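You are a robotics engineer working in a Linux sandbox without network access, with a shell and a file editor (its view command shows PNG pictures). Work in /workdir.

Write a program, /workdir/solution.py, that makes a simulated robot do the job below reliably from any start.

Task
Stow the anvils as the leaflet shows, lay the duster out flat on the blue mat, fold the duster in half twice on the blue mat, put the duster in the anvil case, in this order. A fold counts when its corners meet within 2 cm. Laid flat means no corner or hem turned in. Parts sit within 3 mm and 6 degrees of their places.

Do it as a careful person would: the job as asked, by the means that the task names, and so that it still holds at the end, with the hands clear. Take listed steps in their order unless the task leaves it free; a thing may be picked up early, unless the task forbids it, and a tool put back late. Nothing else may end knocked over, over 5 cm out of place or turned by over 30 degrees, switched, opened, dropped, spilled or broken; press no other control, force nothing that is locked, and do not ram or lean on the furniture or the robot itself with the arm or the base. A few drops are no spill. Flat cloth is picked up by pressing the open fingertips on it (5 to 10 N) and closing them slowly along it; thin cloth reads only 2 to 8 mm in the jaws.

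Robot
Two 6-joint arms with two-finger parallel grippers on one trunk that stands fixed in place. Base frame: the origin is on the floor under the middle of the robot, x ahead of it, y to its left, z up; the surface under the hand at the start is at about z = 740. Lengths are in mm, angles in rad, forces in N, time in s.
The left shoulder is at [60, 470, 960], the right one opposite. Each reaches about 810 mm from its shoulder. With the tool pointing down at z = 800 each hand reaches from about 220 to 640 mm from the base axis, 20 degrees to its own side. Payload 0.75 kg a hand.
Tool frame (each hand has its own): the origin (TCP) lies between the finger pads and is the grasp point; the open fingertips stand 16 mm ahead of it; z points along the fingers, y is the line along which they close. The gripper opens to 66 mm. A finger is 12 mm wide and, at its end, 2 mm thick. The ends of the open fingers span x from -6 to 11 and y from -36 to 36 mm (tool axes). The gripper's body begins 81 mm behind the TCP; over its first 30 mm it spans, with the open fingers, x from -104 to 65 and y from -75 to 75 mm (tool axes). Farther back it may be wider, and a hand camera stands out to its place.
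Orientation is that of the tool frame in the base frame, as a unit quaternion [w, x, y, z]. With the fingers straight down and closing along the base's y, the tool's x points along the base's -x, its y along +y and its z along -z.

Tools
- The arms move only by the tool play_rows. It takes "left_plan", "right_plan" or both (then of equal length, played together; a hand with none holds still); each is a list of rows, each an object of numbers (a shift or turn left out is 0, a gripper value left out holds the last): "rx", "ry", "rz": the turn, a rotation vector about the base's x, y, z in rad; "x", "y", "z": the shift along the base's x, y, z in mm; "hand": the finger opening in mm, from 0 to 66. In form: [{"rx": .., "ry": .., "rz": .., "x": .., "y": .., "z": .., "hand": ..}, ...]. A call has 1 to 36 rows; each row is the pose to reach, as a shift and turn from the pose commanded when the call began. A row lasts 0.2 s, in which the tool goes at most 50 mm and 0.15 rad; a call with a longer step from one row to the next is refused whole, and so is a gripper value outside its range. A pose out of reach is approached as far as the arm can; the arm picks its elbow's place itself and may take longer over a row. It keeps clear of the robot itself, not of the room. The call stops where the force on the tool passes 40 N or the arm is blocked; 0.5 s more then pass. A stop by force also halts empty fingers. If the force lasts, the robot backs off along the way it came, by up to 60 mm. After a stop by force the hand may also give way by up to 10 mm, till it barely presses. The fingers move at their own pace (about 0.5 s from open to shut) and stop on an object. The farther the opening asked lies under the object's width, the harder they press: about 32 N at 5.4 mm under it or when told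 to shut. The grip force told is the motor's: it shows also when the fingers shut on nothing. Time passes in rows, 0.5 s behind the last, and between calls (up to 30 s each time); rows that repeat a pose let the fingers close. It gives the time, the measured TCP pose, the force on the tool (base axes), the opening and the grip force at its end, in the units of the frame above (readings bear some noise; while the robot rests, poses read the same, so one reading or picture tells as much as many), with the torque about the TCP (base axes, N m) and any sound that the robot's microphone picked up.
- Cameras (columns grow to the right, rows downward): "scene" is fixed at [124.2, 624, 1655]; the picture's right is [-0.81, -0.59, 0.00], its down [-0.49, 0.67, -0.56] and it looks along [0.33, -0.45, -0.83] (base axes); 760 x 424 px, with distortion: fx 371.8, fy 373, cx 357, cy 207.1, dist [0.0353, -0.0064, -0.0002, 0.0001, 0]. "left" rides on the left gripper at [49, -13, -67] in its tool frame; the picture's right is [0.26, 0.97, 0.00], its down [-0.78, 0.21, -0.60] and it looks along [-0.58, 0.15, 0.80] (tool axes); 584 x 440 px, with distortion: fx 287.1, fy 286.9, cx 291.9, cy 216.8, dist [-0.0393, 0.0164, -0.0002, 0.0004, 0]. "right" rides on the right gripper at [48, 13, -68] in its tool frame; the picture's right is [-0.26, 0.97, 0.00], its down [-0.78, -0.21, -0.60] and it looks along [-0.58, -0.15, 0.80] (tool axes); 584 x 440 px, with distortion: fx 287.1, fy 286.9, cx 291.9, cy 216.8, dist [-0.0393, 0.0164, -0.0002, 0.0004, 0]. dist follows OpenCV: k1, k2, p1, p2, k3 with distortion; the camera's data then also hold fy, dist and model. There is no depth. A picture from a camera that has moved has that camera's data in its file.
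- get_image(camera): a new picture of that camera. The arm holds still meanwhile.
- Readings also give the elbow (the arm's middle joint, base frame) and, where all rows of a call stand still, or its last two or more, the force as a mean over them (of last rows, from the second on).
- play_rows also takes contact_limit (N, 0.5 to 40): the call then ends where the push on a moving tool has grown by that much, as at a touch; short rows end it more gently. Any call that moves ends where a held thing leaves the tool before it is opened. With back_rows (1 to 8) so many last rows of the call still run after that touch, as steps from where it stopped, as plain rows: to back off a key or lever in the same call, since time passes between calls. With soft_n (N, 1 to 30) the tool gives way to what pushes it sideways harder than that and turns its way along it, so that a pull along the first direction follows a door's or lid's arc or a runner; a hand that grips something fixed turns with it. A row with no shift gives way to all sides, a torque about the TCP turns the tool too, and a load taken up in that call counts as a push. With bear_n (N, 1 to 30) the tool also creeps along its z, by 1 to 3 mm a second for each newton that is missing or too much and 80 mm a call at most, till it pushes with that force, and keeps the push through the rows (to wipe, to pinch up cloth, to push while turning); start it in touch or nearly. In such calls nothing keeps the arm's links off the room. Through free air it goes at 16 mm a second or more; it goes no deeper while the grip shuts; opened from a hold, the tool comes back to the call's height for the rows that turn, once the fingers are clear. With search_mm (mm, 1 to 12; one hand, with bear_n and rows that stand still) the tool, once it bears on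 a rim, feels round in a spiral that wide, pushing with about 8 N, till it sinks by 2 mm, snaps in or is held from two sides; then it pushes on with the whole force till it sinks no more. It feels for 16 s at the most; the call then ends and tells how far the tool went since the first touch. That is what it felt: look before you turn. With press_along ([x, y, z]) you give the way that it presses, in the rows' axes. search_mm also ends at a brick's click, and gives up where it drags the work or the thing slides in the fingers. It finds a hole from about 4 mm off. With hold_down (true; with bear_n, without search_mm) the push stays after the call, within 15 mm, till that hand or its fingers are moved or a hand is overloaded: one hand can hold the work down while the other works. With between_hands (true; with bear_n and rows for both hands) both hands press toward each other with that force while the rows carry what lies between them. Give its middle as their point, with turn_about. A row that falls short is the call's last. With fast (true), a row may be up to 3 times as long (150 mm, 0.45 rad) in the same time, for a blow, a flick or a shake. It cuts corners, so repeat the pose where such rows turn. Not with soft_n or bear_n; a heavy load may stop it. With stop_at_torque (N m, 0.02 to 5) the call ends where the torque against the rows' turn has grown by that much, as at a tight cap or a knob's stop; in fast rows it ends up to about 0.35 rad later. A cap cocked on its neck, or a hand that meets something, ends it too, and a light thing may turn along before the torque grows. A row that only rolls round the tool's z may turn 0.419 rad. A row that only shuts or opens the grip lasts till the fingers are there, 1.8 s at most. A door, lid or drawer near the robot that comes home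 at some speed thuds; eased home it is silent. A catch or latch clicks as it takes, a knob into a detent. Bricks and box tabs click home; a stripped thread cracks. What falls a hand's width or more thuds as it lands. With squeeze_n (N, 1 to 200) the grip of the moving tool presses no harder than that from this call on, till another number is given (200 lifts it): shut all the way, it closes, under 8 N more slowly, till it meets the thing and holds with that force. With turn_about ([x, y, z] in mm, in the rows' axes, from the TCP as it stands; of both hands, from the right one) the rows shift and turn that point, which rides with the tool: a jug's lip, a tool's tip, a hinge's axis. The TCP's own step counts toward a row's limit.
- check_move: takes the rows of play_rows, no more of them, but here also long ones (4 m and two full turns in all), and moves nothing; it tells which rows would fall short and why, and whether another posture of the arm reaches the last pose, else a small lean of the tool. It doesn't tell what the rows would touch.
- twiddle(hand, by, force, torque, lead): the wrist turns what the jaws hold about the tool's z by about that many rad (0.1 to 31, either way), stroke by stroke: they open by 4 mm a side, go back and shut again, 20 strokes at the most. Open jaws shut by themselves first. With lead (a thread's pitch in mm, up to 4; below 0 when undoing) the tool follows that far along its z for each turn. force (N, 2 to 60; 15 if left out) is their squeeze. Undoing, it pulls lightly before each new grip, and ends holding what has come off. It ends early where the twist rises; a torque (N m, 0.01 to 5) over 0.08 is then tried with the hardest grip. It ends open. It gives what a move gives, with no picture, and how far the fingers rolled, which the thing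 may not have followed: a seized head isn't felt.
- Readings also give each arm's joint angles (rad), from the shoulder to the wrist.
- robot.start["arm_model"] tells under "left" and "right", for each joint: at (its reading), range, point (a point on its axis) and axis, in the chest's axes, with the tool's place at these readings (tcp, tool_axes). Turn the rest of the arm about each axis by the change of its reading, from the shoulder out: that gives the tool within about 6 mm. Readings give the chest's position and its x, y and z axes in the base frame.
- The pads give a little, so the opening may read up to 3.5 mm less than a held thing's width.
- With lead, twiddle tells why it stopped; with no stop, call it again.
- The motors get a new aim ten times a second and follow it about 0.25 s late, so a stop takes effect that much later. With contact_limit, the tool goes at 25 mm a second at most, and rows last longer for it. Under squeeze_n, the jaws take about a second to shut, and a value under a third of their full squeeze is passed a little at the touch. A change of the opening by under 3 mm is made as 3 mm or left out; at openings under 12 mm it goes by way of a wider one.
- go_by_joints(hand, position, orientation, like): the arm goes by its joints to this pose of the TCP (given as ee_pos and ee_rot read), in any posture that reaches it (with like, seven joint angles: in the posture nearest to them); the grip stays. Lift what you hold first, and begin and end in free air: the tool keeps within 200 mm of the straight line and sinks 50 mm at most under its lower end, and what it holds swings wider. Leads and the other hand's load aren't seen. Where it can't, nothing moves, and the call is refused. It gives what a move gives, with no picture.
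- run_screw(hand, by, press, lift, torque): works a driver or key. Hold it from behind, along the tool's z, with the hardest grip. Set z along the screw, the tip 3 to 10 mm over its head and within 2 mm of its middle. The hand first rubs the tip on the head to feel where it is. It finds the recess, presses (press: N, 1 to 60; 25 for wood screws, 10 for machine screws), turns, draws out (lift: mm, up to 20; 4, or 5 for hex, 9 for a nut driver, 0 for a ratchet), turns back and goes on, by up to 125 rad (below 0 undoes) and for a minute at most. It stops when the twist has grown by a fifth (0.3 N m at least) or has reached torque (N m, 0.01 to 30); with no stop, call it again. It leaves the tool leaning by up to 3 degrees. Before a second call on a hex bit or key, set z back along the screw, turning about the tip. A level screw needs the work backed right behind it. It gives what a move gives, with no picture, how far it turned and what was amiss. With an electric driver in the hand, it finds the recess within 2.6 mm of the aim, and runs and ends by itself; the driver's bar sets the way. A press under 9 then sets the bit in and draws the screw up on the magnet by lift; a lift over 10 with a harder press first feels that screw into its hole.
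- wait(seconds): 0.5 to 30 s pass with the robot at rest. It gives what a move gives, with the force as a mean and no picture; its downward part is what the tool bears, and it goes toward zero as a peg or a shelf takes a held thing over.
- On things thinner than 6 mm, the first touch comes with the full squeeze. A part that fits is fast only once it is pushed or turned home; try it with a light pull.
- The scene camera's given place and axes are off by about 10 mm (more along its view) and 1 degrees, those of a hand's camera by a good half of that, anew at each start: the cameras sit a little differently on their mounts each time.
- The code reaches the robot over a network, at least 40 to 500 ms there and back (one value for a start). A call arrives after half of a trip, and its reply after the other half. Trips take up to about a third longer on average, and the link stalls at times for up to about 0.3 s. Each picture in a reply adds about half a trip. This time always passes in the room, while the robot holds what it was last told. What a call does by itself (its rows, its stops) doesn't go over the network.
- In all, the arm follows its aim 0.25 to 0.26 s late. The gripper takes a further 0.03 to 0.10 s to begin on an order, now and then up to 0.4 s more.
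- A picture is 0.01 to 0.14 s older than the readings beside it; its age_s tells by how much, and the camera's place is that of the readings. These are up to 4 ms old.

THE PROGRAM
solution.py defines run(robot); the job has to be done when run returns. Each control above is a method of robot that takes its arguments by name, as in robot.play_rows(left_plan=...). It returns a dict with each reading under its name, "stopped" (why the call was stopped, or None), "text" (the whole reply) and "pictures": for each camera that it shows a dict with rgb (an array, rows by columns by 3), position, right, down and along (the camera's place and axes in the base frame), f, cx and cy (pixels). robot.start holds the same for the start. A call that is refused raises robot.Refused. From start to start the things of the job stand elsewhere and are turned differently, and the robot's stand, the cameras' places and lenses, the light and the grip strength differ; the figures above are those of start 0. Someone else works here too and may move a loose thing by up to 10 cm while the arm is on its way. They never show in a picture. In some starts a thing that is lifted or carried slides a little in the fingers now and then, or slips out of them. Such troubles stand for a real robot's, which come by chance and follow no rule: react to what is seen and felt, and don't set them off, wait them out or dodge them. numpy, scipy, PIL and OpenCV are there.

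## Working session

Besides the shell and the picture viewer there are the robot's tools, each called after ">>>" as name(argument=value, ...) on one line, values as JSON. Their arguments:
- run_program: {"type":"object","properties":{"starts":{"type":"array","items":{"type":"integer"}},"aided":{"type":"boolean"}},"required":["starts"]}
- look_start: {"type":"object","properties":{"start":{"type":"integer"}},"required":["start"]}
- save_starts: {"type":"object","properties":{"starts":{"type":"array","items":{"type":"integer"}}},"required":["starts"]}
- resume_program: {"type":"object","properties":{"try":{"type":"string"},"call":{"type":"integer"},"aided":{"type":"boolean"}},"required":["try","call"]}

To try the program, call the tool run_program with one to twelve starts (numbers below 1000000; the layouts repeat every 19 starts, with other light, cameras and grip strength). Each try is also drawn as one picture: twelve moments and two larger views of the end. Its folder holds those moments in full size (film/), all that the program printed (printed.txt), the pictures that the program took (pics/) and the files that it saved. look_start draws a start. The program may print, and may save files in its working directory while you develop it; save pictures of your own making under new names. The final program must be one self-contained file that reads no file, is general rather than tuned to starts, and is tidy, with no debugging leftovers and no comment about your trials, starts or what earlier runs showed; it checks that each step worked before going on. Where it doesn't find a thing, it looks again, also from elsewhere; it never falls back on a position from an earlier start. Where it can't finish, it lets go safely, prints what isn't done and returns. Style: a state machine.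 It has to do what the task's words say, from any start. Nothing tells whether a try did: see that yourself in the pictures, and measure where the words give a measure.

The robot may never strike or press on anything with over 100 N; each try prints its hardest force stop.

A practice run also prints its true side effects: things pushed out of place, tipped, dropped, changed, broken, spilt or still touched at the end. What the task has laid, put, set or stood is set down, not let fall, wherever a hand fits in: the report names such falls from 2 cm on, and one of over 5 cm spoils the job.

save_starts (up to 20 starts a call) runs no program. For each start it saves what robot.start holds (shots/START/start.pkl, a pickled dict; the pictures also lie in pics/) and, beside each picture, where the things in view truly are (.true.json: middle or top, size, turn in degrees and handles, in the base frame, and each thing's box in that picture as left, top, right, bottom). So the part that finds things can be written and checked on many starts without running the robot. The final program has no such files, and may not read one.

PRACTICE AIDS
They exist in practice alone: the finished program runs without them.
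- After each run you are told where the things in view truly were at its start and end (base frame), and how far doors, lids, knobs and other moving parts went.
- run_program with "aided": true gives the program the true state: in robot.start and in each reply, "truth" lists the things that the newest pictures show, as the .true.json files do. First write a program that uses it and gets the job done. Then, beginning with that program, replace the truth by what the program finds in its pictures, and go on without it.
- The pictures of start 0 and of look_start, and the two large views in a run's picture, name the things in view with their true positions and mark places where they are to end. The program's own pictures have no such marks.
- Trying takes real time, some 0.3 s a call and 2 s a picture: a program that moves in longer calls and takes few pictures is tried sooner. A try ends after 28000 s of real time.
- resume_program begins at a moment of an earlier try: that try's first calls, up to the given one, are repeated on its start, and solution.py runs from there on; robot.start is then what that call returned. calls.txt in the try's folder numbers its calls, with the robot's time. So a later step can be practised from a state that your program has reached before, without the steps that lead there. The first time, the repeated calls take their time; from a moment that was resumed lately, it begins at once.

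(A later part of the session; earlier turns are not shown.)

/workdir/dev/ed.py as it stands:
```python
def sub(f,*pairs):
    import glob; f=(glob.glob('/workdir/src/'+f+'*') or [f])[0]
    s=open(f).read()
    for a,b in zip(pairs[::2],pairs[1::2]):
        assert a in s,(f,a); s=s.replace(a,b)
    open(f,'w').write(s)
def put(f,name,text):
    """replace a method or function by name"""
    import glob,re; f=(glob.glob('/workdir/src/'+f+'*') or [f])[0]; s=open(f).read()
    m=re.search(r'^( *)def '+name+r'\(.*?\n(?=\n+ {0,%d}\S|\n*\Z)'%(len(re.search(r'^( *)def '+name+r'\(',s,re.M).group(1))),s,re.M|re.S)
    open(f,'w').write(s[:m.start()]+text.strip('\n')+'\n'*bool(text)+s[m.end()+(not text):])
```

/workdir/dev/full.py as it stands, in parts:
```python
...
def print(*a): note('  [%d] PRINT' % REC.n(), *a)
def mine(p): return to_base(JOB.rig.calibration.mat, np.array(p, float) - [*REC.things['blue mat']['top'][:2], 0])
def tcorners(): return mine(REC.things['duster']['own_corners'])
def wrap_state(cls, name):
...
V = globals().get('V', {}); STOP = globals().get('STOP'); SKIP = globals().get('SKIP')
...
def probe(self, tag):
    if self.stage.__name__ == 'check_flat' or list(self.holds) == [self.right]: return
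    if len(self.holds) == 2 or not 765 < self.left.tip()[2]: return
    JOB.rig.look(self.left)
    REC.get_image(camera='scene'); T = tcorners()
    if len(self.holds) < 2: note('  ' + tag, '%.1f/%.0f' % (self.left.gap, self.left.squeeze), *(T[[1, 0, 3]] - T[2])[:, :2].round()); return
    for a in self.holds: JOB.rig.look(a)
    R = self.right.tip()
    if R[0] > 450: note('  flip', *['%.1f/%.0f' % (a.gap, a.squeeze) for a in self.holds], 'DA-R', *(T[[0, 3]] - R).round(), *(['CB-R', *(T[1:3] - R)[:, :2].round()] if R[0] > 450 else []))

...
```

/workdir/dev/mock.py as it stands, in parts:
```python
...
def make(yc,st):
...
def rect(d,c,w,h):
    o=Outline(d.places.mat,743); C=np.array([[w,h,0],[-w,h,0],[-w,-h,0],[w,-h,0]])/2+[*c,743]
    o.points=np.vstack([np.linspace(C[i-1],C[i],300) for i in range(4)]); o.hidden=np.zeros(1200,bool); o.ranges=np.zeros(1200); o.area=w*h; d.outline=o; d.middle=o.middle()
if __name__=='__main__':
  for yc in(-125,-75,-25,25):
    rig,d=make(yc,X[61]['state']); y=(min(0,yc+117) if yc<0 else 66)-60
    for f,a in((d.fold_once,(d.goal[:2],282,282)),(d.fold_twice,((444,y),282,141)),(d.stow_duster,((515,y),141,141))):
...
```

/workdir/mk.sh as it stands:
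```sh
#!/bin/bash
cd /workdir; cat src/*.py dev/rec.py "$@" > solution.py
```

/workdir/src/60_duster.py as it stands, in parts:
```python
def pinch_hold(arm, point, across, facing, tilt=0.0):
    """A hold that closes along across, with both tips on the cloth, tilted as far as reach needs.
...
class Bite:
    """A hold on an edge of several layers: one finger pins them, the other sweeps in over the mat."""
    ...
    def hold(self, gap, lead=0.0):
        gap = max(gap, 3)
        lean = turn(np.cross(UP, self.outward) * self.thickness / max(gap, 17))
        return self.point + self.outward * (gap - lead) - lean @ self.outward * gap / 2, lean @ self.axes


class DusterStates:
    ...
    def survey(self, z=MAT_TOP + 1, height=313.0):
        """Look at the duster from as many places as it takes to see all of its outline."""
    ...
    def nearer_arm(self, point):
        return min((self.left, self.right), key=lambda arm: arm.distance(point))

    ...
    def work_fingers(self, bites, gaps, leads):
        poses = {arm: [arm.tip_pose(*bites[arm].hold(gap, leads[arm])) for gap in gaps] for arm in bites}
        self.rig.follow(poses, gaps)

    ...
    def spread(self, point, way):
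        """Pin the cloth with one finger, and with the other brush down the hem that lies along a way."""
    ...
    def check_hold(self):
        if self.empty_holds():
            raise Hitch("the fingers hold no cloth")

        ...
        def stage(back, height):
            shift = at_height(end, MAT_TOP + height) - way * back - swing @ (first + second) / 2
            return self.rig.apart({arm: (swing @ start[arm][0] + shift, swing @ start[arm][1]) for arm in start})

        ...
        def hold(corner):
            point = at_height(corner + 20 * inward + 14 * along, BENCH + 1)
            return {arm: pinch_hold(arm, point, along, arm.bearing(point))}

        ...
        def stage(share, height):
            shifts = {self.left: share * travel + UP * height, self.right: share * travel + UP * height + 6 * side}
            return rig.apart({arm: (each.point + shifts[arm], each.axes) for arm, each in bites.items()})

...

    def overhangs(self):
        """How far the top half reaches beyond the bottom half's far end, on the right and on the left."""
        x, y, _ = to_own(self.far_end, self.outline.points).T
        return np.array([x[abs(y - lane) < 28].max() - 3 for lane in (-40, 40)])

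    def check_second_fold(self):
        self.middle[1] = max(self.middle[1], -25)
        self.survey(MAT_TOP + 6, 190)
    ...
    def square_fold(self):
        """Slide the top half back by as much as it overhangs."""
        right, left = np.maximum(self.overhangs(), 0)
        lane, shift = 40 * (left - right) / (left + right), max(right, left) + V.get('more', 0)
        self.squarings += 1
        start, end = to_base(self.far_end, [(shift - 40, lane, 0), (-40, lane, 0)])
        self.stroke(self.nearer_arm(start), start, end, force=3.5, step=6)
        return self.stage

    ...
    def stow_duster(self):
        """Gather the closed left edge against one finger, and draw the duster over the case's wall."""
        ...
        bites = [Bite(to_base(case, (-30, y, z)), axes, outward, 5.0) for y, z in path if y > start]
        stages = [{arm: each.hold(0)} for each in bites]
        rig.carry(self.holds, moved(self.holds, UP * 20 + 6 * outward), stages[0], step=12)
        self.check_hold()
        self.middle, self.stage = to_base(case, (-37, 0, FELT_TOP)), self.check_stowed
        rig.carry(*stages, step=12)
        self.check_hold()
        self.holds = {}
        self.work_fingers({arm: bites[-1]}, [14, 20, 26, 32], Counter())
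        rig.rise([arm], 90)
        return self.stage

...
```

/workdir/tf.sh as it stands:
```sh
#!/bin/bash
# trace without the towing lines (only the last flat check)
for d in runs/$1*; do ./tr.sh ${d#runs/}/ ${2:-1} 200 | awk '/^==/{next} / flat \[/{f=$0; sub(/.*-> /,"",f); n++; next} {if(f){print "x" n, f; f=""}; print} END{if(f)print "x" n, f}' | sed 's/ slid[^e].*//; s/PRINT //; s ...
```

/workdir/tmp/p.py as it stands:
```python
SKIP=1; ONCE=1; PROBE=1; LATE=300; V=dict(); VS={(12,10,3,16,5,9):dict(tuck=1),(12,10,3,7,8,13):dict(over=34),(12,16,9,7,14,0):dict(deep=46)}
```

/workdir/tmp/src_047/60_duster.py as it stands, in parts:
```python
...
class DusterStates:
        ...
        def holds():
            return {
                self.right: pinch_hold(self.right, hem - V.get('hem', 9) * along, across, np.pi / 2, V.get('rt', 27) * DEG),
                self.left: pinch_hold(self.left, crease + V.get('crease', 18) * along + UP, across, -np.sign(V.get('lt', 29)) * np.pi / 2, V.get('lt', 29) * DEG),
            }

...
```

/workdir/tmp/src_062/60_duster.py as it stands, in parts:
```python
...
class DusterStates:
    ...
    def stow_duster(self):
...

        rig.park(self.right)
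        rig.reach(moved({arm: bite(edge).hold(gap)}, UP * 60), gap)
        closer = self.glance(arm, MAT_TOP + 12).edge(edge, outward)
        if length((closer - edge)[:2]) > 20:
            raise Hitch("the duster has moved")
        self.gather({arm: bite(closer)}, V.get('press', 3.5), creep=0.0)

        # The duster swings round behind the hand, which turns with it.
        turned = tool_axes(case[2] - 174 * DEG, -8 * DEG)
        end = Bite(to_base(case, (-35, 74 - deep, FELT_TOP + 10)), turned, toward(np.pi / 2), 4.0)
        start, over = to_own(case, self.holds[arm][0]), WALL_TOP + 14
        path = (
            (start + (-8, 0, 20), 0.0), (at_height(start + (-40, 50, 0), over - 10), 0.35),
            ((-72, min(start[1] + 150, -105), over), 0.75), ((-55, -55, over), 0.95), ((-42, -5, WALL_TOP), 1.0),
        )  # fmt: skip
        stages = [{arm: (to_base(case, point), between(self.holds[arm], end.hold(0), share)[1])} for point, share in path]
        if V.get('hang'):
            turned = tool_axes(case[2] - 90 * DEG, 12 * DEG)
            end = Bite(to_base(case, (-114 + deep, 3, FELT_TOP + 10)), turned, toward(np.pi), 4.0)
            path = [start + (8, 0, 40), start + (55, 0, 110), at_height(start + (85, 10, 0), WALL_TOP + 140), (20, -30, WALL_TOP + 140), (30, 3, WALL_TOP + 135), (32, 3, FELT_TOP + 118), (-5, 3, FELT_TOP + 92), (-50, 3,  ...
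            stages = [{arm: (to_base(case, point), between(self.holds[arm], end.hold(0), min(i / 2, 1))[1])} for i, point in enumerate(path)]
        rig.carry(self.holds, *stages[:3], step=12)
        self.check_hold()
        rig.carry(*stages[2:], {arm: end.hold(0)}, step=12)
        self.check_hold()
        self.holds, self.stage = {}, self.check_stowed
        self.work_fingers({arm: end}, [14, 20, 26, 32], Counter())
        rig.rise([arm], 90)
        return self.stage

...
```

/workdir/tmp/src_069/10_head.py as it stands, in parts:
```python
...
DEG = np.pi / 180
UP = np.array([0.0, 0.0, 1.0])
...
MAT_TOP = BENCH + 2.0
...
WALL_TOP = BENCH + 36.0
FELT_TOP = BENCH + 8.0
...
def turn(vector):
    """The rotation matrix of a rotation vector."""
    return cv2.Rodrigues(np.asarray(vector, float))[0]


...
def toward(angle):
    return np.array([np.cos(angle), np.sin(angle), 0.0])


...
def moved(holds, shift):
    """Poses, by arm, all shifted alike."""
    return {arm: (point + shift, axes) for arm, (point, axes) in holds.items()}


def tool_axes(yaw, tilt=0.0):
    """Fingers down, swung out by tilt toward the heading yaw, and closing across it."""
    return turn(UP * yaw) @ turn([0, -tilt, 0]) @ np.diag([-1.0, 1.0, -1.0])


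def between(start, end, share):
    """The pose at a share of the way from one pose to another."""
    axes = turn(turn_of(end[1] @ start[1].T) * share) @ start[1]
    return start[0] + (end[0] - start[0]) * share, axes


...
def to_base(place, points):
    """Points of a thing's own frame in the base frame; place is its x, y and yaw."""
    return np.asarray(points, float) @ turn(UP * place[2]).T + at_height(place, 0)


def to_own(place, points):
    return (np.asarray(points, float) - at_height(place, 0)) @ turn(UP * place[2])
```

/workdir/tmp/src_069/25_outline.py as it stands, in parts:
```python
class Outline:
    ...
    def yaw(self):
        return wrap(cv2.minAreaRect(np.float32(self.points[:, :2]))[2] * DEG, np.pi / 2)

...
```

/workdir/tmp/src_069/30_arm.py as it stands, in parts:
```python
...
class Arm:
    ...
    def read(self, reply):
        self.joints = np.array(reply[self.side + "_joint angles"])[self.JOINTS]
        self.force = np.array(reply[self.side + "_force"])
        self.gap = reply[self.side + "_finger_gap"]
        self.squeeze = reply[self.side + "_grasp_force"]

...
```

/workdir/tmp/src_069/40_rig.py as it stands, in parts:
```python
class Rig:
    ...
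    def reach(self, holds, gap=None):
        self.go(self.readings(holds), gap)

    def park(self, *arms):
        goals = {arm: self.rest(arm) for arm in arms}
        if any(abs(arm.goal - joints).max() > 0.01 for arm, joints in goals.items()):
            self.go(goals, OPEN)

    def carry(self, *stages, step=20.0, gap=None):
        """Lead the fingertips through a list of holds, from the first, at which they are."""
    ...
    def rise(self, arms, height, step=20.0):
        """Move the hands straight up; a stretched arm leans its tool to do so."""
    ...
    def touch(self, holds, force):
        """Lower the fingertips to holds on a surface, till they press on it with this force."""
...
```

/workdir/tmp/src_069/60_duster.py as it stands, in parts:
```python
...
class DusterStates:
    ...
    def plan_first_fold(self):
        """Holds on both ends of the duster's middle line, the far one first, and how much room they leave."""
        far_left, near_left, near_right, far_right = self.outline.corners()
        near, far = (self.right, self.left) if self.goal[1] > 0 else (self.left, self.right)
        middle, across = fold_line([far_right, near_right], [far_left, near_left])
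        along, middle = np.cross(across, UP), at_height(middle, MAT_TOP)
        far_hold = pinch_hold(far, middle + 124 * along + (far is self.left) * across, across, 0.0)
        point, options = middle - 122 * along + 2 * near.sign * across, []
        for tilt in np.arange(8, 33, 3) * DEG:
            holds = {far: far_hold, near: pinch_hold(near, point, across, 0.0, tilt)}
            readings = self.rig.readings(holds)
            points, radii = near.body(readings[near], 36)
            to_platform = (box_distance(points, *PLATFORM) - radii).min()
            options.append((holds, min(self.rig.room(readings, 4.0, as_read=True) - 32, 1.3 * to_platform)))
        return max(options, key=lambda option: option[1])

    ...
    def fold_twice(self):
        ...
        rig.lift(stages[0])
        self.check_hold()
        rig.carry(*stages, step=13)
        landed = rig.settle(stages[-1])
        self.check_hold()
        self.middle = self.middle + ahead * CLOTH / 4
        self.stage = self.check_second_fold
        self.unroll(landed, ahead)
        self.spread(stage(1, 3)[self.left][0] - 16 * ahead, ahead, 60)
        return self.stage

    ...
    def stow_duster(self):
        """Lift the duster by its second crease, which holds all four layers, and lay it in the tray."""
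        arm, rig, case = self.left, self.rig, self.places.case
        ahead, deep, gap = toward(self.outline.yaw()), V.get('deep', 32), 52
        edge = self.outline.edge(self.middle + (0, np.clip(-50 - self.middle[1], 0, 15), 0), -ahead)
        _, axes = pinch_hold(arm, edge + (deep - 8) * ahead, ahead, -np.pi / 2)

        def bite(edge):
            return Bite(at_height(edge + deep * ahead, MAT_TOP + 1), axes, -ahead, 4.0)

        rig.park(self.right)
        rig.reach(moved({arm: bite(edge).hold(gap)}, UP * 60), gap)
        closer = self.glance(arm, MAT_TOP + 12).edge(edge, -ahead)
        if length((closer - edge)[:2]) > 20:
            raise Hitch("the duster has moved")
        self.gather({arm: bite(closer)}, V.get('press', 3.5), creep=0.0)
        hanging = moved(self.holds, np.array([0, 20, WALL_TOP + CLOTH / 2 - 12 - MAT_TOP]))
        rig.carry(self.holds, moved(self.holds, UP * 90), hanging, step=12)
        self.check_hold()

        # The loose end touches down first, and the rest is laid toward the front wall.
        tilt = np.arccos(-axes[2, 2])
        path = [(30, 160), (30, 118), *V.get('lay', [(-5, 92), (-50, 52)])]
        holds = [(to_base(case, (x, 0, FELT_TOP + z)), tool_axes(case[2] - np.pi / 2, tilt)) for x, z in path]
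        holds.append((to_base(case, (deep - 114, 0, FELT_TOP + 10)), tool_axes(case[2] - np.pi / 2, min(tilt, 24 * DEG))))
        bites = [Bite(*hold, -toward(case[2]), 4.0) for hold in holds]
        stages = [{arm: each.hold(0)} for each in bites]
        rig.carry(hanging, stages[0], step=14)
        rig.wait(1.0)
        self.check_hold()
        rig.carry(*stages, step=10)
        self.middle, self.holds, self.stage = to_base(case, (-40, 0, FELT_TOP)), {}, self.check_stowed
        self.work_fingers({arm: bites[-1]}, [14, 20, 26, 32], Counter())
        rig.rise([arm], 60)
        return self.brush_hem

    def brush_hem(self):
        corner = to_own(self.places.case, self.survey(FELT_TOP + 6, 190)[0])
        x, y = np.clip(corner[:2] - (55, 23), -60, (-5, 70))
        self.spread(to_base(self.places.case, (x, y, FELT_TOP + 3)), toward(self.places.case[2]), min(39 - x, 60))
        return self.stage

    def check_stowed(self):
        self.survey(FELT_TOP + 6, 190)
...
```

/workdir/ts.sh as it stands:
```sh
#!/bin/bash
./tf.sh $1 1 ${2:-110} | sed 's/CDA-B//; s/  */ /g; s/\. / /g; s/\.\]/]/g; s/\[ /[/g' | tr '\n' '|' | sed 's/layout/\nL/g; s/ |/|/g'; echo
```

>>> run_program(starts=[114,117,119,121,122,123,124,126,127,128,129,130], aided=true)

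```text
start 114: the program ran to its end; ended at 299 s after 159 calls; force stops 0; side effects: none; picture: runs/070_start114/film.png
truly, at the start (base frame, mm): flat anvil middle [344.0, 333.0, 760.0], turned -102.0 degrees; vee anvil middle [315.0, 491.0, 763.0], turned 25.0 degrees; ball anvil middle [454.0, 552.0, 765.0], turned -93.0 degrees; spot anvil middle [284.0, 243.0, 767.0], turned -85.0 degrees; duster middle [484.0, -240.0, 741.0], its own corners [[300.0, -336.0, 741.0], [569.0, -420.0, 742.0], [658.0, -151.0, 743.0], [390.0, -67.0, 743.0]], 100% lying open; blue mat top [485.0, 25.0, 742.0], turned -90.0 degrees; anvil case top [488.0, 345.0, 748.0], turned -90.0 degrees; anvil case middle [525.0, 345.0, 760.0], turned -90.0 degrees
truly, at the end (base frame, mm): flat anvil middle [344.0, 333.0, 760.0], turned -102.0 degrees; vee anvil middle [315.0, 491.0, 763.0], turned 25.0 degrees; ball anvil middle [454.0, 552.0, 765.0], turned -93.0 degrees; spot anvil middle [284.0, 243.0, 767.0], turned -85.0 degrees; duster middle [478.0, 345.0, 755.0], its own corners [[555.0, 285.0, 749.0], [525.0, 265.0, 751.0], [539.0, 262.0, 750.0], [526.0, 306.0, 763.0]], 28% lying open; anvil case top [488.0, 345.0, 748.0], turned -90.0 degrees; anvil case middle [525.0, 345.0, 760.0], turned -90.0 degrees

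start 117: the program ran to its end; ended at 327 s after 172 calls; force stops 0; side effects: none; picture: runs/070_start117/film.png
truly, at the start (base frame, mm): flat anvil middle [303.0, 350.0, 760.0], turned -96.0 degrees; vee anvil middle [337.0, 555.0, 763.0], turned -157.0 degrees; ball anvil middle [510.0, 568.0, 765.0], turned 74.0 degrees; spot anvil middle [321.0, 433.0, 767.0], turned -15.0 degrees; duster middle [546.0, -207.0, 741.0], its own corners [[472.0, -396.0, 723.0], [729.0, -286.0, 742.0], [618.0, -25.0, 743.0], [361.0, -139.0, 741.0]], 100% lying open; blue mat top [485.0, 75.0, 742.0], turned -90.0 degrees; anvil case top [488.0, 395.0, 748.0], turned -90.0 degrees; anvil case middle [525.0, 395.0, 760.0], turned -90.0 degrees
truly, at the end (base frame, mm): flat anvil middle [303.0, 350.0, 760.0], turned -96.0 degrees; vee anvil middle [337.0, 555.0, 763.0], turned -157.0 degrees; ball anvil middle [510.0, 568.0, 765.0], turned 74.0 degrees; spot anvil middle [321.0, 433.0, 767.0], turned -15.0 degrees; duster middle [478.0, 393.0, 754.0], its own corners [[570.0, 352.0, 749.0], [518.0, 324.0, 751.0], [543.0, 319.0, 750.0], [527.0, 323.0, 767.0]], 28% lying open; blue mat top [485.0, 75.0, 742.0], turned -90.0 degrees; anvil case top [488.0, 395.0, 748.0], turned -90.0 degrees; anvil case middle [525.0, 395.0, 760.0], turned -90.0 degrees

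start 119: the program ran to its end; ended at 289 s after 144 calls; force stops 0; side effects: none; picture: runs/070_start119/film.png
truly, at the start (base frame, mm): flat anvil middle [332.0, 170.0, 760.0], turned -62.0 degrees; vee anvil middle [402.0, 379.0, 763.0], turned 86.0 degrees; ball anvil middle [464.0, 398.0, 765.0], turned 91.0 degrees; spot anvil middle [292.0, 108.0, 767.0], turned -96.0 degrees; duster middle [427.0, -396.0, 741.0], its own corners [[284.0, -545.0, 741.0], [565.0, -540.0, 742.0], [565.0, -256.0, 743.0], [284.0, -261.0, 743.0]], 100% lying open; blue mat top [485.0, -125.0, 742.0], turned -90.0 degrees; anvil case top [488.0, 195.0, 748.0], turned -90.0 degrees; anvil case middle [525.0, 195.0, 760.0], turned -90.0 degrees; leaflet middle [801.0, 81.0, 873.0], turned -88.0 degrees
truly, at the end (base frame, mm): vee anvil middle [402.0, 379.0, 763.0], turned 86.0 degrees; ball anvil middle [464.0, 398.0, 765.0], turned 91.0 degrees; spot anvil middle [292.0, 108.0, 767.0], turned -96.0 degrees; duster middle [473.0, 192.0, 755.0], its own corners [[529.0, 109.0, 757.0], [511.0, 109.0, 751.0], [516.0, 110.0, 749.0], [517.0, 120.0, 767.0]], 26% lying open; blue mat top [485.0, -125.0, 742.0], turned -90.0 degrees; anvil case top [488.0, 195.0, 748.0], turned -90.0 degrees; anvil case middle [525.0, 195.0, 760.0], turned -90.0 degrees

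start 121: the program ran to its end; ended at 327 s after 172 calls; force stops 0; side effects: none; picture: runs/070_start121/film.png
truly, at the start (base frame, mm): flat anvil middle [291.0, 264.0, 760.0], turned -109.0 degrees; vee anvil middle [445.0, 455.0, 763.0], turned -130.0 degrees; ball anvil middle [340.0, 328.0, 765.0], turned 49.0 degrees; spot anvil middle [307.0, 194.0, 767.0], turned -101.0 degrees; duster middle [468.0, -336.0, 740.0], its own corners [[348.0, -487.0, 708.0], [625.0, -459.0, 742.0], [584.0, -179.0, 743.0], [306.0, -224.0, 743.0]], 100% lying open; blue mat top [485.0, -25.0, 742.0], turned -90.0 degrees; anvil case top [488.0, 295.0, 748.0], turned -90.0 degrees; anvil case middle [525.0, 295.0, 760.0], turned -90.0 degrees
truly, at the end (base frame, mm): flat anvil middle [291.0, 264.0, 760.0], turned -109.0 degrees; vee anvil middle [445.0, 455.0, 763.0], turned -130.0 degrees; ball anvil middle [340.0, 328.0, 765.0], turned 49.0 degrees; spot anvil middle [307.0, 194.0, 767.0], turned -101.0 degrees; duster middle [482.0, 286.0, 754.0], its own corners [[561.0, 219.0, 753.0], [544.0, 216.0, 751.0], [541.0, 216.0, 749.0], [549.0, 235.0, 765.0]], 27% lying open; blue mat top [485.0, -25.0, 742.0], turned -90.0 degrees; anvil case top [488.0, 295.0, 748.0], turned -90.0 degrees; anvil case middle [525.0, 295.0, 760.0], turned -90.0 degrees

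start 122: the program ran to its end; ended at 320 s after 172 calls; force stops 0; side effects: none; picture: runs/070_start122/film.png
truly, at the start (base frame, mm): flat anvil middle [300.0, 152.0, 760.0], turned -82.0 degrees; vee anvil middle [372.0, 379.0, 763.0], turned -30.0 degrees; ball anvil middle [335.0, 251.0, 765.0], turned 136.0 degrees; spot anvil middle [295.0, 94.0, 767.0], turned 74.0 degrees; duster middle [537.0, -457.0, 738.0], its own corners [[441.0, -576.0, 667.0], [709.0, -558.0, 742.0], [630.0, -286.0, 743.0], [361.0, -370.0, 741.0]], 96% lying open; blue mat top [485.0, -125.0, 742.0], turned -90.0 degrees; anvil case top [488.0, 195.0, 748.0], turned -90.0 degrees; anvil case middle [525.0, 195.0, 760.0], turned -90.0 degrees
truly, at the end (base frame, mm): flat anvil middle [300.0, 152.0, 760.0], turned -82.0 degrees; vee anvil middle [372.0, 379.0, 763.0], turned -30.0 degrees; ball anvil middle [335.0, 251.0, 765.0], turned 136.0 degrees; spot anvil middle [295.0, 94.0, 767.0], turned 74.0 degrees; duster middle [481.0, 196.0, 754.0], its own corners [[566.0, 134.0, 756.0], [541.0, 118.0, 751.0], [545.0, 124.0, 750.0], [536.0, 151.0, 766.0]], 27% lying open; blue mat top [485.0, -125.0, 742.0], turned -90.0 degrees; anvil case top [488.0, 195.0, 748.0], turned -90.0 degrees; anvil case middle [525.0, 195.0, 760.0], turned -90.0 degrees

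start 123: the program ran to its end; ended at 353 s after 190 calls; force stops 0; side effects: none; picture: runs/070_start123/film.png
truly, at the start (base frame, mm): flat anvil middle [342.0, 278.0, 760.0], turned -99.0 degrees; vee anvil middle [309.0, 383.0, 763.0], turned 5.0 degrees; ball anvil middle [470.0, 454.0, 765.0], turned 21.0 degrees; spot anvil middle [347.0, 214.0, 767.0], turned -99.0 degrees; duster middle [445.0, -344.0, 740.0], its own corners [[287.0, -476.0, 734.0], [566.0, -481.0, 705.0], [598.0, -221.0, 744.0], [317.0, -195.0, 743.0]], 100% lying open; blue mat top [485.0, -25.0, 742.0], turned -90.0 degrees; anvil case top [488.0, 295.0, 748.0], turned -90.0 degrees; anvil case middle [525.0, 295.0, 760.0], turned -90.0 degrees; brass test panel middle [697.0, 630.0, 810.0], turned -90.0 degrees; red terminal nut middle [620.0, 645.0, 751.0], turned 90.0 degrees; end cap middle [560.0, 680.0, 749.0], turned 90.0 degrees; brass test panel middle [697.0, 680.0, 810.0], turned -90.0 degrees; nickel anode middle [763.0, 605.0, 810.0], turned -90.0 degrees
truly, at the end (base frame, mm): flat anvil middle [342.0, 278.0, 760.0], turned -99.0 degrees; vee anvil middle [309.0, 383.0, 763.0], turned 5.0 degrees; ball anvil middle [470.0, 454.0, 765.0], turned 21.0 degrees; spot anvil middle [347.0, 214.0, 767.0], turned -99.0 degrees; duster middle [478.0, 286.0, 755.0], its own corners [[542.0, 206.0, 759.0], [532.0, 209.0, 752.0], [533.0, 213.0, 749.0], [529.0, 219.0, 761.0]], 26% lying open; blue mat top [485.0, -25.0, 742.0], turned -90.0 degrees; anvil case top [488.0, 295.0, 748.0], turned -90.0 degrees; anvil case middle [525.0, 295.0, 760.0], turned -90.0 degrees

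start 124: the program ran to its end; ended at 256 s after 133 calls; force stops 0; side effects: none; picture: runs/070_start124/film.png
truly, at the start (base frame, mm): flat anvil middle [314.0, 291.0, 760.0], turned 90.0 degrees; vee anvil middle [487.0, 513.0, 763.0], turned -97.0 degrees; ball anvil middle [331.0, 349.0, 765.0], turned -163.0 degrees; spot anvil middle [402.0, 443.0, 767.0], turned 95.0 degrees; duster middle [520.0, -276.0, 741.0], its own corners [[395.0, -440.0, 741.0], [674.0, -403.0, 742.0], [641.0, -121.0, 743.0], [362.0, -158.0, 743.0]], 100% lying open; blue mat top [485.0, -25.0, 742.0], turned -90.0 degrees; anvil case top [488.0, 295.0, 748.0], turned -90.0 degrees; anvil case middle [525.0, 295.0, 760.0], turned -90.0 degrees
truly, at the end (base frame, mm): flat anvil middle [314.0, 291.0, 760.0], turned 90.0 degrees; vee anvil middle [487.0, 513.0, 763.0], turned -97.0 degrees; ball anvil middle [331.0, 349.0, 765.0], turned -163.0 degrees; spot anvil middle [402.0, 443.0, 767.0], turned 95.0 degrees; duster middle [478.0, 294.0, 754.0], its own corners [[535.0, 213.0, 756.0], [529.0, 214.0, 751.0], [530.0, 215.0, 749.0], [522.0, 233.0, 754.0]], 26% lying open; blue mat top [485.0, -25.0, 742.0], turned -90.0 degrees; anvil case top [488.0, 295.0, 748.0], turned -90.0 degrees; anvil case middle [525.0, 295.0, 760.0], turned -90.0 degrees

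start 126: the program ran to its end; ended at 307 s after 134 calls; force stops 0; side effects: none; picture: runs/070_start126/film.png
truly, at the start (base frame, mm): flat anvil middle [311.0, 203.0, 760.0], turned -113.0 degrees; vee anvil middle [361.0, 378.0, 763.0], turned -47.0 degrees; ball anvil middle [484.0, 416.0, 765.0], turned 87.0 degrees; spot anvil middle [315.0, 99.0, 767.0], turned -71.0 degrees; duster middle [481.0, -409.0, 741.0], its own corners [[334.0, -554.0, 741.0], [616.0, -556.0, 742.0], [623.0, -273.0, 743.0], [341.0, -270.0, 743.0]], 100% lying open; blue mat top [485.0, -125.0, 742.0], turned -90.0 degrees; anvil case top [488.0, 195.0, 748.0], turned -90.0 degrees; anvil case middle [525.0, 195.0, 760.0], turned -90.0 degrees
truly, at the end (base frame, mm): flat anvil middle [311.0, 203.0, 760.0], turned -113.0 degrees; vee anvil middle [361.0, 378.0, 763.0], turned -47.0 degrees; ball anvil middle [484.0, 416.0, 765.0], turned 87.0 degrees; spot anvil middle [315.0, 99.0, 767.0], turned -71.0 degrees; duster middle [482.0, 184.0, 754.0], its own corners [[567.0, 121.0, 756.0], [549.0, 124.0, 751.0], [553.0, 128.0, 749.0], [550.0, 131.0, 764.0]], 26% lying open; blue mat top [485.0, -125.0, 742.0], turned -90.0 degrees; anvil case top [488.0, 196.0, 748.0], turned -90.0 degrees; anvil case middle [525.0, 196.0, 760.0], turned -90.0 degrees

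start 127: the program ran to its end; ended at 421 s after 195 calls; force stops 0; side effects: none; picture: runs/070_start127/film.png
truly, at the start (base frame, mm): flat anvil middle [312.0, 223.0, 760.0], turned -93.0 degrees; vee anvil middle [310.0, 330.0, 763.0], turned 54.0 degrees; ball anvil middle [324.0, 406.0, 765.0], turned -50.0 degrees; spot anvil middle [292.0, 152.0, 767.0], turned -79.0 degrees; duster middle [540.0, -427.0, 734.0], its own corners [[354.0, -520.0, 733.0], [618.0, -519.0, 637.0], [718.0, -351.0, 741.0], [452.0, -257.0, 745.0]], 88% lying open; blue mat top [485.0, -75.0, 742.0], turned -90.0 degrees; anvil case top [488.0, 245.0, 748.0], turned -90.0 degrees; anvil case middle [525.0, 245.0, 760.0], turned -90.0 degrees
truly, at the end (base frame, mm): flat anvil middle [312.0, 223.0, 760.0], turned -93.0 degrees; vee anvil middle [310.0, 330.0, 763.0], turned 54.0 degrees; ball anvil middle [324.0, 406.0, 765.0], turned -50.0 degrees; duster middle [474.0, 236.0, 755.0], its own corners [[546.0, 163.0, 754.0], [526.0, 160.0, 752.0], [527.0, 161.0, 749.0], [536.0, 179.0, 766.0]], 27% lying open; blue mat top [485.0, -75.0, 742.0], turned -90.0 degrees; anvil case top [488.0, 245.0, 748.0], turned -90.0 degrees; anvil case middle [525.0, 245.0, 760.0], turned -90.0 degrees

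start 128: the program ran to its end; ended at 302 s after 140 calls; force stops 0; side effects: none; picture: runs/070_start128/film.png
truly, at the start (base frame, mm): flat anvil middle [290.0, 165.0, 760.0], turned -98.0 degrees; vee anvil middle [392.0, 418.0, 763.0], turned 86.0 degrees; ball anvil middle [300.0, 245.0, 765.0], turned -101.0 degrees; spot anvil middle [346.0, 164.0, 767.0], turned -105.0 degrees; duster middle [553.0, -424.0, 740.0], its own corners [[365.0, -511.0, 741.0], [629.0, -587.0, 703.0], [732.0, -344.0, 741.0], [468.0, -247.0, 743.0]], 100% lying open; blue mat top [485.0, -125.0, 742.0], turned -90.0 degrees; anvil case top [488.0, 195.0, 748.0], turned -90.0 degrees; anvil case middle [525.0, 195.0, 760.0], turned -90.0 degrees
truly, at the end (base frame, mm): flat anvil middle [290.0, 165.0, 760.0], turned -98.0 degrees; vee anvil middle [392.0, 418.0, 763.0], turned 86.0 degrees; ball anvil middle [300.0, 245.0, 765.0], turned -101.0 degrees; spot anvil middle [346.0, 164.0, 767.0], turned -105.0 degrees; duster middle [523.0, -61.0, 751.0], its own corners [[569.0, -138.0, 743.0], [574.0, -114.0, 745.0], [587.0, -116.0, 745.0], [562.0, -127.0, 749.0]], 23% lying open; blue mat top [485.0, -125.0, 742.0], turned -90.0 degrees; anvil case top [488.0, 195.0, 748.0], turned -90.0 degrees; anvil case middle [525.0, 195.0, 760.0], turned -90.0 degrees

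start 129: the program ran to its end; ended at 385 s after 182 calls; force stops 0; side effects: none; picture: runs/070_start129/film.png
truly, at the start (base frame, mm): flat anvil middle [382.0, 478.0, 760.0], turned -124.0 degrees; vee anvil middle [306.0, 382.0, 763.0], turned -98.0 degrees; ball anvil middle [312.0, 297.0, 765.0], turned -10.0 degrees; spot anvil middle [345.0, 242.0, 767.0], turned -94.0 degrees; duster middle [437.0, -294.0, 741.0], its own corners [[254.0, -390.0, 741.0], [523.0, -475.0, 741.0], [613.0, -206.0, 743.0], [344.0, -121.0, 743.0]], 100% lying open; blue mat top [485.0, -25.0, 742.0], turned -90.0 degrees; anvil case top [488.0, 295.0, 748.0], turned -90.0 degrees; anvil case middle [525.0, 295.0, 760.0], turned -90.0 degrees
truly, at the end (base frame, mm): flat anvil middle [382.0, 478.0, 760.0], turned -124.0 degrees; vee anvil middle [306.0, 382.0, 763.0], turned -98.0 degrees; ball anvil middle [312.0, 297.0, 765.0], turned -10.0 degrees; spot anvil middle [345.0, 242.0, 767.0], turned -94.0 degrees; duster middle [475.0, 299.0, 755.0], its own corners [[533.0, 210.0, 759.0], [516.0, 204.0, 750.0], [539.0, 226.0, 751.0], [421.0, 346.0, 770.0]], 27% lying open; blue mat top [485.0, -25.0, 742.0], turned -90.0 degrees; anvil case top [488.0, 295.0, 748.0], turned -90.0 degrees; anvil case middle [525.0, 295.0, 760.0], turned -90.0 degrees

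start 130: the program ran to its end; ended at 317 s after 151 calls; force stops 0; side effects: none; picture: runs/070_start130/film.png
truly, at the start (base frame, mm): flat anvil middle [348.0, 309.0, 760.0], turned -92.0 degrees; vee anvil middle [470.0, 465.0, 763.0], turned -107.0 degrees; ball anvil middle [310.0, 400.0, 765.0], turned -49.0 degrees; spot anvil middle [354.0, 219.0, 767.0], turned -111.0 degrees; duster middle [484.0, -308.0, 741.0], its own corners [[316.0, -428.0, 741.0], [594.0, -475.0, 741.0], [645.0, -196.0, 743.0], [368.0, -149.0, 743.0]], 100% lying open; blue mat top [485.0, -25.0, 742.0], turned -90.0 degrees; anvil case top [488.0, 295.0, 748.0], turned -90.0 degrees; anvil case middle [525.0, 295.0, 760.0], turned -90.0 degrees
truly, at the end (base frame, mm): flat anvil middle [348.0, 309.0, 760.0], turned -92.0 degrees; vee anvil middle [470.0, 465.0, 763.0], turned -107.0 degrees; ball anvil middle [310.0, 400.0, 765.0], turned -49.0 degrees; spot anvil middle [354.0, 219.0, 767.0], turned -111.0 degrees; duster middle [476.0, 285.0, 754.0], its own corners [[547.0, 216.0, 754.0], [532.0, 208.0, 752.0], [530.0, 208.0, 749.0], [532.0, 223.0, 766.0]], 26% lying open; anvil case top [488.0, 295.0, 748.0], turned -90.0 degrees; anvil case middle [525.0, 295.0, 760.0], turned -90.0 degrees
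```

```bash
cd /workdir; ./ts.sh 070
```

```text
L 0 deep=46|x7 85 flat [397 396] 76.3 [445 61] -1 t0|102 first 38.2 D-A [-19 12] C-B [-18 -10]| freed [-18 -10 1] [2 7 4] [-49 18 11] MAX 53|131 second 19.2 [520 8] 3 [-18 -10 1] [4 9 3] [-39 14 14] t29 MAX 45| over [-6 -1]| hangs 3.5/34 [-19 -4] [4 15] [-29 32]|154 stowed 20.5 [483 339] -4 [-14 3 1] [16 23 -1] [-13 44 13] t39 MAX 48|
L 3 tuck=1 over=34|x5 61 flat [399 394] 76.5 [433 61] -1 t0|81 first 39.9 D-A [-21 37] C-B [-21 -2]| freed [-20 -1 1] [41 44 -1] [-6 2 14] MAX 76|113 second 21.1 [536 2] -1 [-22 1 2] [42 42 0] [1 -0 15] t34 MAX 76| over [29 25]|l [38 3] 29@-180 -> 126 second 19.9 [524 1] -0 [-23 4 -1] [23 45 -2] [-17 2 16] t30 MAX 62| over [10 3]|r [32 -15] 10@-180 -> 136 second 20.0 [524 1] -0 [-23 4 0] [24 46 -2] [-19 1 17] t29 MAX 65| over [10 4]|r [32 -11] 10@-180 -> 147 second 20.2 [523 1] -0 [-25 2 0] [23 42 -2] [-21 -2 16] t29 MAX 65| over [10 4]| hangs 2.9/23 [-26 -2] [16 45] [-20 -4]|167 stowed 21.5 [485 387] -0 [-25 5 1] [27 33 -1] [-16 4 17] t36 MAX 59|
L 5 tuck=1|x5 56 flat [398 396] 76.4 [415 -107] -2 t0|l [122 122] 40@58 -> [66] CLOSE {'left case': 3}| [67] CLOSE {'left case': 6}|x6 68 flat [402 392] 76.0 [445 -74] 0 t2|87 first 38.1 D-A [-6 -6] C-B [-5 -10]| [108] CLOSE {'left case': 2}| freed [-5 -8 1] [-8 -6 13] [-29 6 28] MAX 41|117 second 18.6 [521 -66] 3 [-6 -8 2] [-1 -6 9] [-9 1 12] t21 MAX 15| over [-0 4]| hangs 2.9/30 [-7 -5] [4 -3] [-10 2]|139 stowed 20.1 [482 194] -13 [-5 -1 2] [13 -1 8] [1 10 18] t31 MAX 21|
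L 7 over=34 deep=46|x8 95 flat [395 396] 75.8 [446 -63] -0 t0|113 first 37.8 D-A [-2 -9] C-B [-1 -4]| freed [-1 -4 3] [1 -10 12] [-17 4 18] MAX 25|143 second 18.7 [531 -61] -1 [-1 -4 2] [8 -9 5] [1 7 16] t22 MAX 21| over [3 6]| hangs 3.0/30 [2 -1] [13 3] [0 8]| hangs 3.0/30 [4 -0] [20 4] [8 20]|168 stowed 20.0 [496 279] 1 [3 -0 2] [20 3 4] [8 19 16] t31 MAX 26|
L 8 over=34|x7 70 flat [397 397] 76.4 [418 -108] -1 t0|l [122 121] 40@58 -> [81] CLOSE {'left case': 5}|x8 82 flat [401 393] 76.0 [446 -77] 0 t3|101 first 38.0 D-A [-5 -8] C-B [-4 -6]| [123] CLOSE {'left case': 6}| [124] CLOSE {'left case': 5}| [125] CLOSE {'left case': 0}| freed [-5 -13 1] [19 1 6] [-29 7 21] MAX 51|132 second 19.6 [534 -64] 0 [-5 -13 1] [23 4 3] [-10 8 19] t27 MAX 37| over [14 6]|r [35 -10] 14@-178 -> 145 second 18.9 [529 -65] 0 [-6 -12 1] [14 1 9] [-18 7 18] t25 MAX 34| over [6 2]| hangs 3.1/27 [-7 -12] [11 2] [-18 17]|169 stowed 20.8 [495 197] 0 [-4 -6 1] [21 10 6] [-9 27 16] t35 MAX 37|
L 9 tuck=1 deep=46|x10 111 flat [400 396] 76.6 [445 -70] 0 t0|129 first 37.9 D-A [-5 -7] C-B [-4 -12]| freed [-4 -10 2] [-3 -12 13] [-26 9 22] MAX 35|160 second 18.8 [526 -59] 2 [-3 -9 2] [7 -9 7] [-4 7 9] t23 MAX 20| over [2 3]| hangs 3.0/33 [-1 -7] [7 -7] [-9 3]| hangs 3.0/33 [-1 -4] [9 -6] [-3 7]|184 stowed 20.0 [488 282] -9 [-1 -4 3] [9 -7 10] [-4 6 12] t37 MAX 18|
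L 10 tuck=1 over=34|x5 61 flat [397 396] 76.0 [438 -63] -1 t0|79 first 38.1 D-A [-4 -9] C-B [-3 -3]| freed [-1 -3 3] [1 2 10] [-13 20 12] MAX 27|109 second 18.5 [520 -62] 2 [-3 -3 1] [-2 -1 3] [-18 19 4] t20 MAX 27| over [-5 -0]| hangs 4.8/14 [-2 -3] [3 -4] [-15 15]|130 stowed 19.5 [474 297] -9 [-1 -1 2] [5 -2 7] [-8 18 5] t30 MAX 24|
L 12 tuck=1 over=34 deep=46|x3 35 flat [399 395] 76.5 [428 -125] -4 t0|l [122 121] 40@69 -> [45] CLOSE {'left case': 5}| [46] CLOSE {'left case': 2}|x5 59 flat [398 395] 76.4 [444 -81] -0 t0|77 first 38.0 D-A [-4 -8] C-B [-3 -4]| [96] CLOSE {'left case': 3}| [97] CLOSE {'left case': 1}| [98] CLOSE {'left case': 0}| freed [-3 -4 2] [3 -2 13] [-20 9 18] MAX 28|107 second 18.2 [538 -65] 1 [-8 -5 2] [1 -10 5] [-7 5 11] t27 MAX 18| over [-3 6]| hangs 3.4/28 [-7 -7] [8 -11] [-11 1]|129 stowed 19.1 [495 186] 9 [-4 -4 2] [14 -7 7] [-3 3 15] t31 MAX 21|
L 13 over=34|x5 62 flat [386 390] 73.6 [521 -154] -24 t15|r [-127 -101] 33@-159 -> 68 smooth_duster check_flat|x6 74 flat [401 387] 74.9 [504 -155] -26 t9|l [-121 123] 32@110 -> 80 smooth_duster check_flat|x9 117 flat [394 395] 75.5 [430 -62] 2 t5|138 first 37.8 D-A [-2 -8] C-B [-1 -2]| freed [-3 -2 3] [8 -2 12] [-6 14 20] MAX 25|168 second 18.9 [527 -60] 1 [-3 -2 2] [13 -1 5] [8 17 15] t27 MAX 26| over [9 8]| hangs 2.8/33 [-4 -5] [11 1] [-3 11]|190 stowed 20.1 [476 235] -2 [-1 -1 3] [19 2 5] [9 18 17] t39 MAX 26|
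L 14 deep=46|x6 73 flat [400 393] 75.9 [437 -80] -0 t5|93 first 38.0 D-A [-7 -8] C-B [-6 -15]| [113] CLOSE {'left case': 5}| [114] CLOSE {'left case': 4}| [115] CLOSE {'left case': 0}| freed [-8 -14 0] [-10 -19 0] [-26 -1 21] MAX 33|122 second 17.7 [559 -64] 0 [-9 -14 0] [-9 -24 0] [-15 -13 9] t29 MAX 26| over [19 49]|r [36 20] 49@-178 -> [139] Stopped: the second fold has gone wrong Not done: the second fold,putting the duste|139 let_go check_second|
L 15|x2 23 flat [398 378] 72.8 [464 -216] -13 t16|r [-118 122] 46@124 -> 27 smooth_duster check_flat|x7 79 flat [401 388] 75.3 [438 -60] 1 t7|r [113 -120] 31@-44 -> 84 smooth_duster check_flat|x9 103 flat [398 396] 76.2 [450 -68] -0 t0|123 first 38.6 D-A [-14 -7] C-B [-13 -22]| freed [-18 -28 0] [-14 -19 15] [-144 84 19] MAX 170|153 second 19.1 [524 -56] 1 [-18 -28 0] [-4 -18 8] [-144 85 19] t26 MAX 174| over [4 5]| hangs 4.1/24 [-18 -27] [-5 -19] [-124 45]| hangs 4.1/24 [-22 -22] [-6 -16] [-113 103]|176 stowed 20.1 [481 296] -17 [-23 -22 -1] [-6 -16 8] [-119 119 19] t38 MAX 177|
L 16 tuck=1 deep=46|x6 71 flat [396 396] 75.9 [447 -66] 1 t0|93 first 37.9 D-A [-2 -9] C-B [-2 -3]| freed [-1 -3 2] [4 -3 4] [-11 10 18] MAX 24|126 second 18.1 [529 -61] -0 [-2 -3 2] [-2 -5 4] [-4 7 13] t23 MAX 15| over [-4 -2]| hangs 3.3/23 [-1 -4] [1 -1] [-8 12]|148 stowed 20.0 [484 283] -5 [2 -0 3] [17 8 5] [2 15 17] t34 MAX 23|
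```

```bash
cd /workdir; cp -r src tmp/src_070; cp tmp/src_069/60_duster.py src/; cat > tmp/e.py <<'E'
import sys; sys.path.insert(0,'dev')
from ed import *
put('60','brush_hem','''    def brush_hem(self):
        corner = to_own(self.places.case, self.survey(FELT_TOP + 6, 190)[3])
        x, y = np.clip(corner[:2] + (-23, 55), (-30, -28), (25, 20))
        way = toward(self.outline.yaw() - np.pi / 2)
        self.spread(self.left, to_base(self.places.case, (x, y, FELT_TOP + 3)), way, 0.0)
        return self.stage
''')
s=open('src/60_duster.py').read()
a=s.index("        hanging = moved("); b=s.index("        self.middle, self.holds, self.stage = to_base(case, (-40")
s=s[:a]+'''
        # The duster swings round behind the hand, which turns with it.
        turned = tool_axes(case[2] - 174 * DEG, min(np.arccos(-axes[2, 2]), V.get('tilt', 12) * DEG))
        end = Bite(to_base(case, (-35, 76 - deep, FELT_TOP + 10)), turned, toward(np.pi / 2), 4.0)
        (x, y, _), over = to_own(case, self.holds[arm][0]), WALL_TOP + 14
        path = (
            ((x - 15, y, MAT_TOP + 18), 0.0), ((x - 50, y + 35, MAT_TOP + 28), 0.2), ((x - 60, y + 85, over), 0.5),
            ((x - 45, y + 140, over), 0.8), ((-52, -60, over), 1.0), ((-40, -5, WALL_TOP), 1.0),
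        )  # fmt: skip
        ends = self.holds[arm], end.hold(0)
        stages = [{arm: (to_base(case, point), between(*ends, share)[1])} for point, share in path]
        rig.carry(self.holds, stages[0], step=12)
        self.check_hold()
        rig.carry(*stages[:4], step=12)
        self.check_hold()
        rig.carry(*stages[3:], {arm: end.hold(0)}, step=12)
        self.check_hold()
'''+s[b:]
open('src/60_duster.py','w').write(s)
put('60','spread','''    def spread(self, arm, point, way, facing):
        """Pin the cloth with one finger, and with the other brush down the hem that lies along a way."""
        bite = Bite(point, pinch_hold(arm, point + 24 * way, way, facing)[1], way, -3.0)
        self.rig.park(self.left if arm is self.right else self.right)
        self.rig.reach(moved({arm: bite.hold(12)}, UP * 42), 12)
        self.rig.touch({arm: bite.hold(12)}, 3.0)
        self.work_fingers({arm: bite}, np.linspace(18, 45, 7), {arm: -5.0})
        # The hem keeps the bend that the fingers gave it, unless it is bent back a little.
        bite.thickness, arm.press = 0.5, arm.press + 3
        self.work_fingers({arm: bite}, [45, 45], {arm: -2.0})
        self.work_fingers({arm: bite}, np.linspace(41, 45 - V.get('tuck', 13), 3), {arm: 1.0})
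        self.rig.rise([arm], 70)
''')
put('60','overhangs','''    def overhangs(self):
        """How far the top half reaches beyond the bottom half's far end, on the right and on the left."""
        x, y, _ = to_own(self.far_end, self.outline.points).T
        lanes = [x[abs(y - lane) < 28] for lane in (-40, 40)]
        # A duster that has slid as a whole is no longer than a square one.
        return np.array([min(lane.max() - 3, 1.7 * (np.ptp(lane) - 126)) if len(lane) else 0 for lane in lanes])
''')
sub('60',"self.work_fingers({arm: bites[-1]}, [14, 20, 26, 32]","self.work_fingers({arm: end}, [14, 20, 26, 32]",
"middle - 122 * along + 2 * near.sign * across","middle - 122 * along + (2.5 * near.sign + 1.5) * across",
"        self.spread(stage(1, 3)[self.left][0] - 16 * ahead, ahead, 60)","""        point = stage(1, 3)[self.left][0] - 16 * ahead
        arm = self.nearer_arm(point)
        self.spread(arm, point, ahead, -np.pi / 2 * arm.sign)""","V.get('more', 0)","4")
E
python tmp/e.py; sed -i "s/own_corners'\])$/own_corners'])[::-1] * (1, -1, 1)/; s/R = self.right.tip()/R = self.left.tip() * (1, -1, 1)/; s/not 765 < self.left.tip/not 750 < self.left.tip/" dev/full.py; grep -n "def tcorners" dev/full.py
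sed -i "s/y=(min(0,yc+117) if yc<0 else 66)-60/y=(0.55*yc-52 if yc<0 else 0)+62/" dev/mock.py
echo "SKIP=1; ONCE=1; PROBE=1; LATE=260; V=dict(); VS={(12,10,3,16,5,2):dict(tuck=18),(12,10,3,7,8,1):dict(tilt=-5)}" > tmp/p.py; ./mk.sh tmp/p.py dev/full.py;  python dev/mock.py 2>&1 | grep -v -E "fold_|spare" | cut -c1-200
```

```text
4:def tcorners(): return mine(REC.things['duster']['own_corners'])[::-1] * (1, -1, 1)
-125 stow_duster {'jump': -6, 'plat': 121, 'case': 8, 'anvil': 46, 'rise': -13, 'elbow': 56, 'wrist': 29, 'leaf': 165, 'room': 206}
HITCH a pose is out of the left arm's reach
-75 stow_duster {'jump': -7, 'plat': 121, 'case': 14, 'anvil': 46, 'rise': -13, 'elbow': 53, 'wrist': 33, 'leaf': 165, 'room': 204}
HITCH a pose is out of the left arm's reach
-25 stow_duster {'jump': -8, 'plat': 122, 'case': 48, 'anvil': 124, 'rise': -13, 'elbow': 52, 'wrist': 37, 'leaf': 219, 'room': 209}
HITCH a pose is out of the left arm's reach
25 stow_duster {'jump': -9, 'plat': 124, 'case': 37, 'anvil': 139, 'rise': -13, 'elbow': 56, 'wrist': 34, 'leaf': 221, 'room': 239}
```

```bash
cd /workdir; cat > tmp/e.py <<'E'
import sys; sys.path.insert(0,'dev')
from ed import *
sub('60',"""ahead, ahead, -np.pi / 2)

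""","""ahead, ahead, -np.pi / 2)
        tilt = np.arccos(-axes[2, 2])
        # Turned half round, the wrist has more roll left; a hand that leans far needs the room instead.
        roll = turn(UP * np.pi * (tilt < 30 * DEG))
        axes = axes @ roll

""","V.get('tilt', 12) * DEG))","V.get('tilt', 12) * DEG)) @ roll","min(np.arccos(-axes[2, 2]), V","min(tilt, V")
E
python tmp/e.py; ./mk.sh tmp/p.py dev/full.py; sed -i 's/for yc in(-125,-75,-25,25)/for yc in(-125,-75,-25,25,75)/' dev/mock.py; python dev/mock.py 2>&1 | grep -v -E "fold_|spare" | cut -c1-200; python - <<'E'
import sys; sys.path.insert(0,'dev')
from mock import *
rig,d=make(-75,X[61]['state']); print(d.left.limits)
for yc,c in((-75,(530,-45)),(-75,(540,-40)),(-125,(505,-50)),(-125,(540,-72))):
    rig,d=make(yc,X[61]['state']); rect(d,c,130,141); rig.worst={}
    try: d.stow_duster()
    except Hitch as e: print('HITCH',e)
    print(yc,c,{k:round(v) for k,v in rig.worst.items()})
E
```

```text
-125 stow_duster {'jump': -6, 'plat': 121, 'case': 8, 'anvil': 46, 'rise': -13, 'elbow': 56, 'wrist': 29, 'leaf': 165, 'room': 206}
-75 stow_duster {'jump': -7, 'plat': 123, 'case': 6, 'anvil': 29, 'rise': -13, 'elbow': 56, 'wrist': 32, 'leaf': 120, 'room': 258}
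-25 stow_duster {'jump': -8, 'plat': 123, 'case': 6, 'anvil': 29, 'rise': -13, 'elbow': 55, 'wrist': 36, 'leaf': 120, 'room': 264}
25 stow_duster {'jump': -9, 'plat': 127, 'case': 8, 'anvil': 55, 'rise': -13, 'elbow': 59, 'wrist': 35, 'leaf': 148, 'room': 270}
75 stow_duster {'jump': -9, 'plat': 127, 'case': 8, 'anvil': 55, 'rise': -13, 'elbow': 59, 'wrist': 35, 'leaf': 148, 'room': 270}
[[-3.1  3.1]
 [-1.8  1.2]
 [ 0.   3.1]
 [-3.1  3.1]
 [-1.8  2.2]
 [-3.1  3.1]]
HITCH a pose is out of the left arm's reach
-75 (530, -45) {'jump': -7, 'plat': 120, 'case': 14, 'anvil': 46, 'rise': -13, 'elbow': 55, 'wrist': 27, 'leaf': 165, 'room': 213}
HITCH a pose is out of the left arm's reach
-75 (540, -40) {'jump': -8, 'plat': 120, 'case': 14, 'anvil': 46, 'rise': -13, 'elbow': 54, 'wrist': 27, 'leaf': 165, 'room': 218}
-125 (505, -50) {'jump': -6, 'plat': 122, 'case': 6, 'anvil': 29, 'rise': -13, 'elbow': 58, 'wrist': 29, 'leaf': 120, 'room': 252}
-125 (540, -72) {'jump': -9, 'plat': 117, 'case': 8, 'anvil': 46, 'rise': -13, 'elbow': 51, 'wrist': 24, 'leaf': 165, 'room': 199}
```

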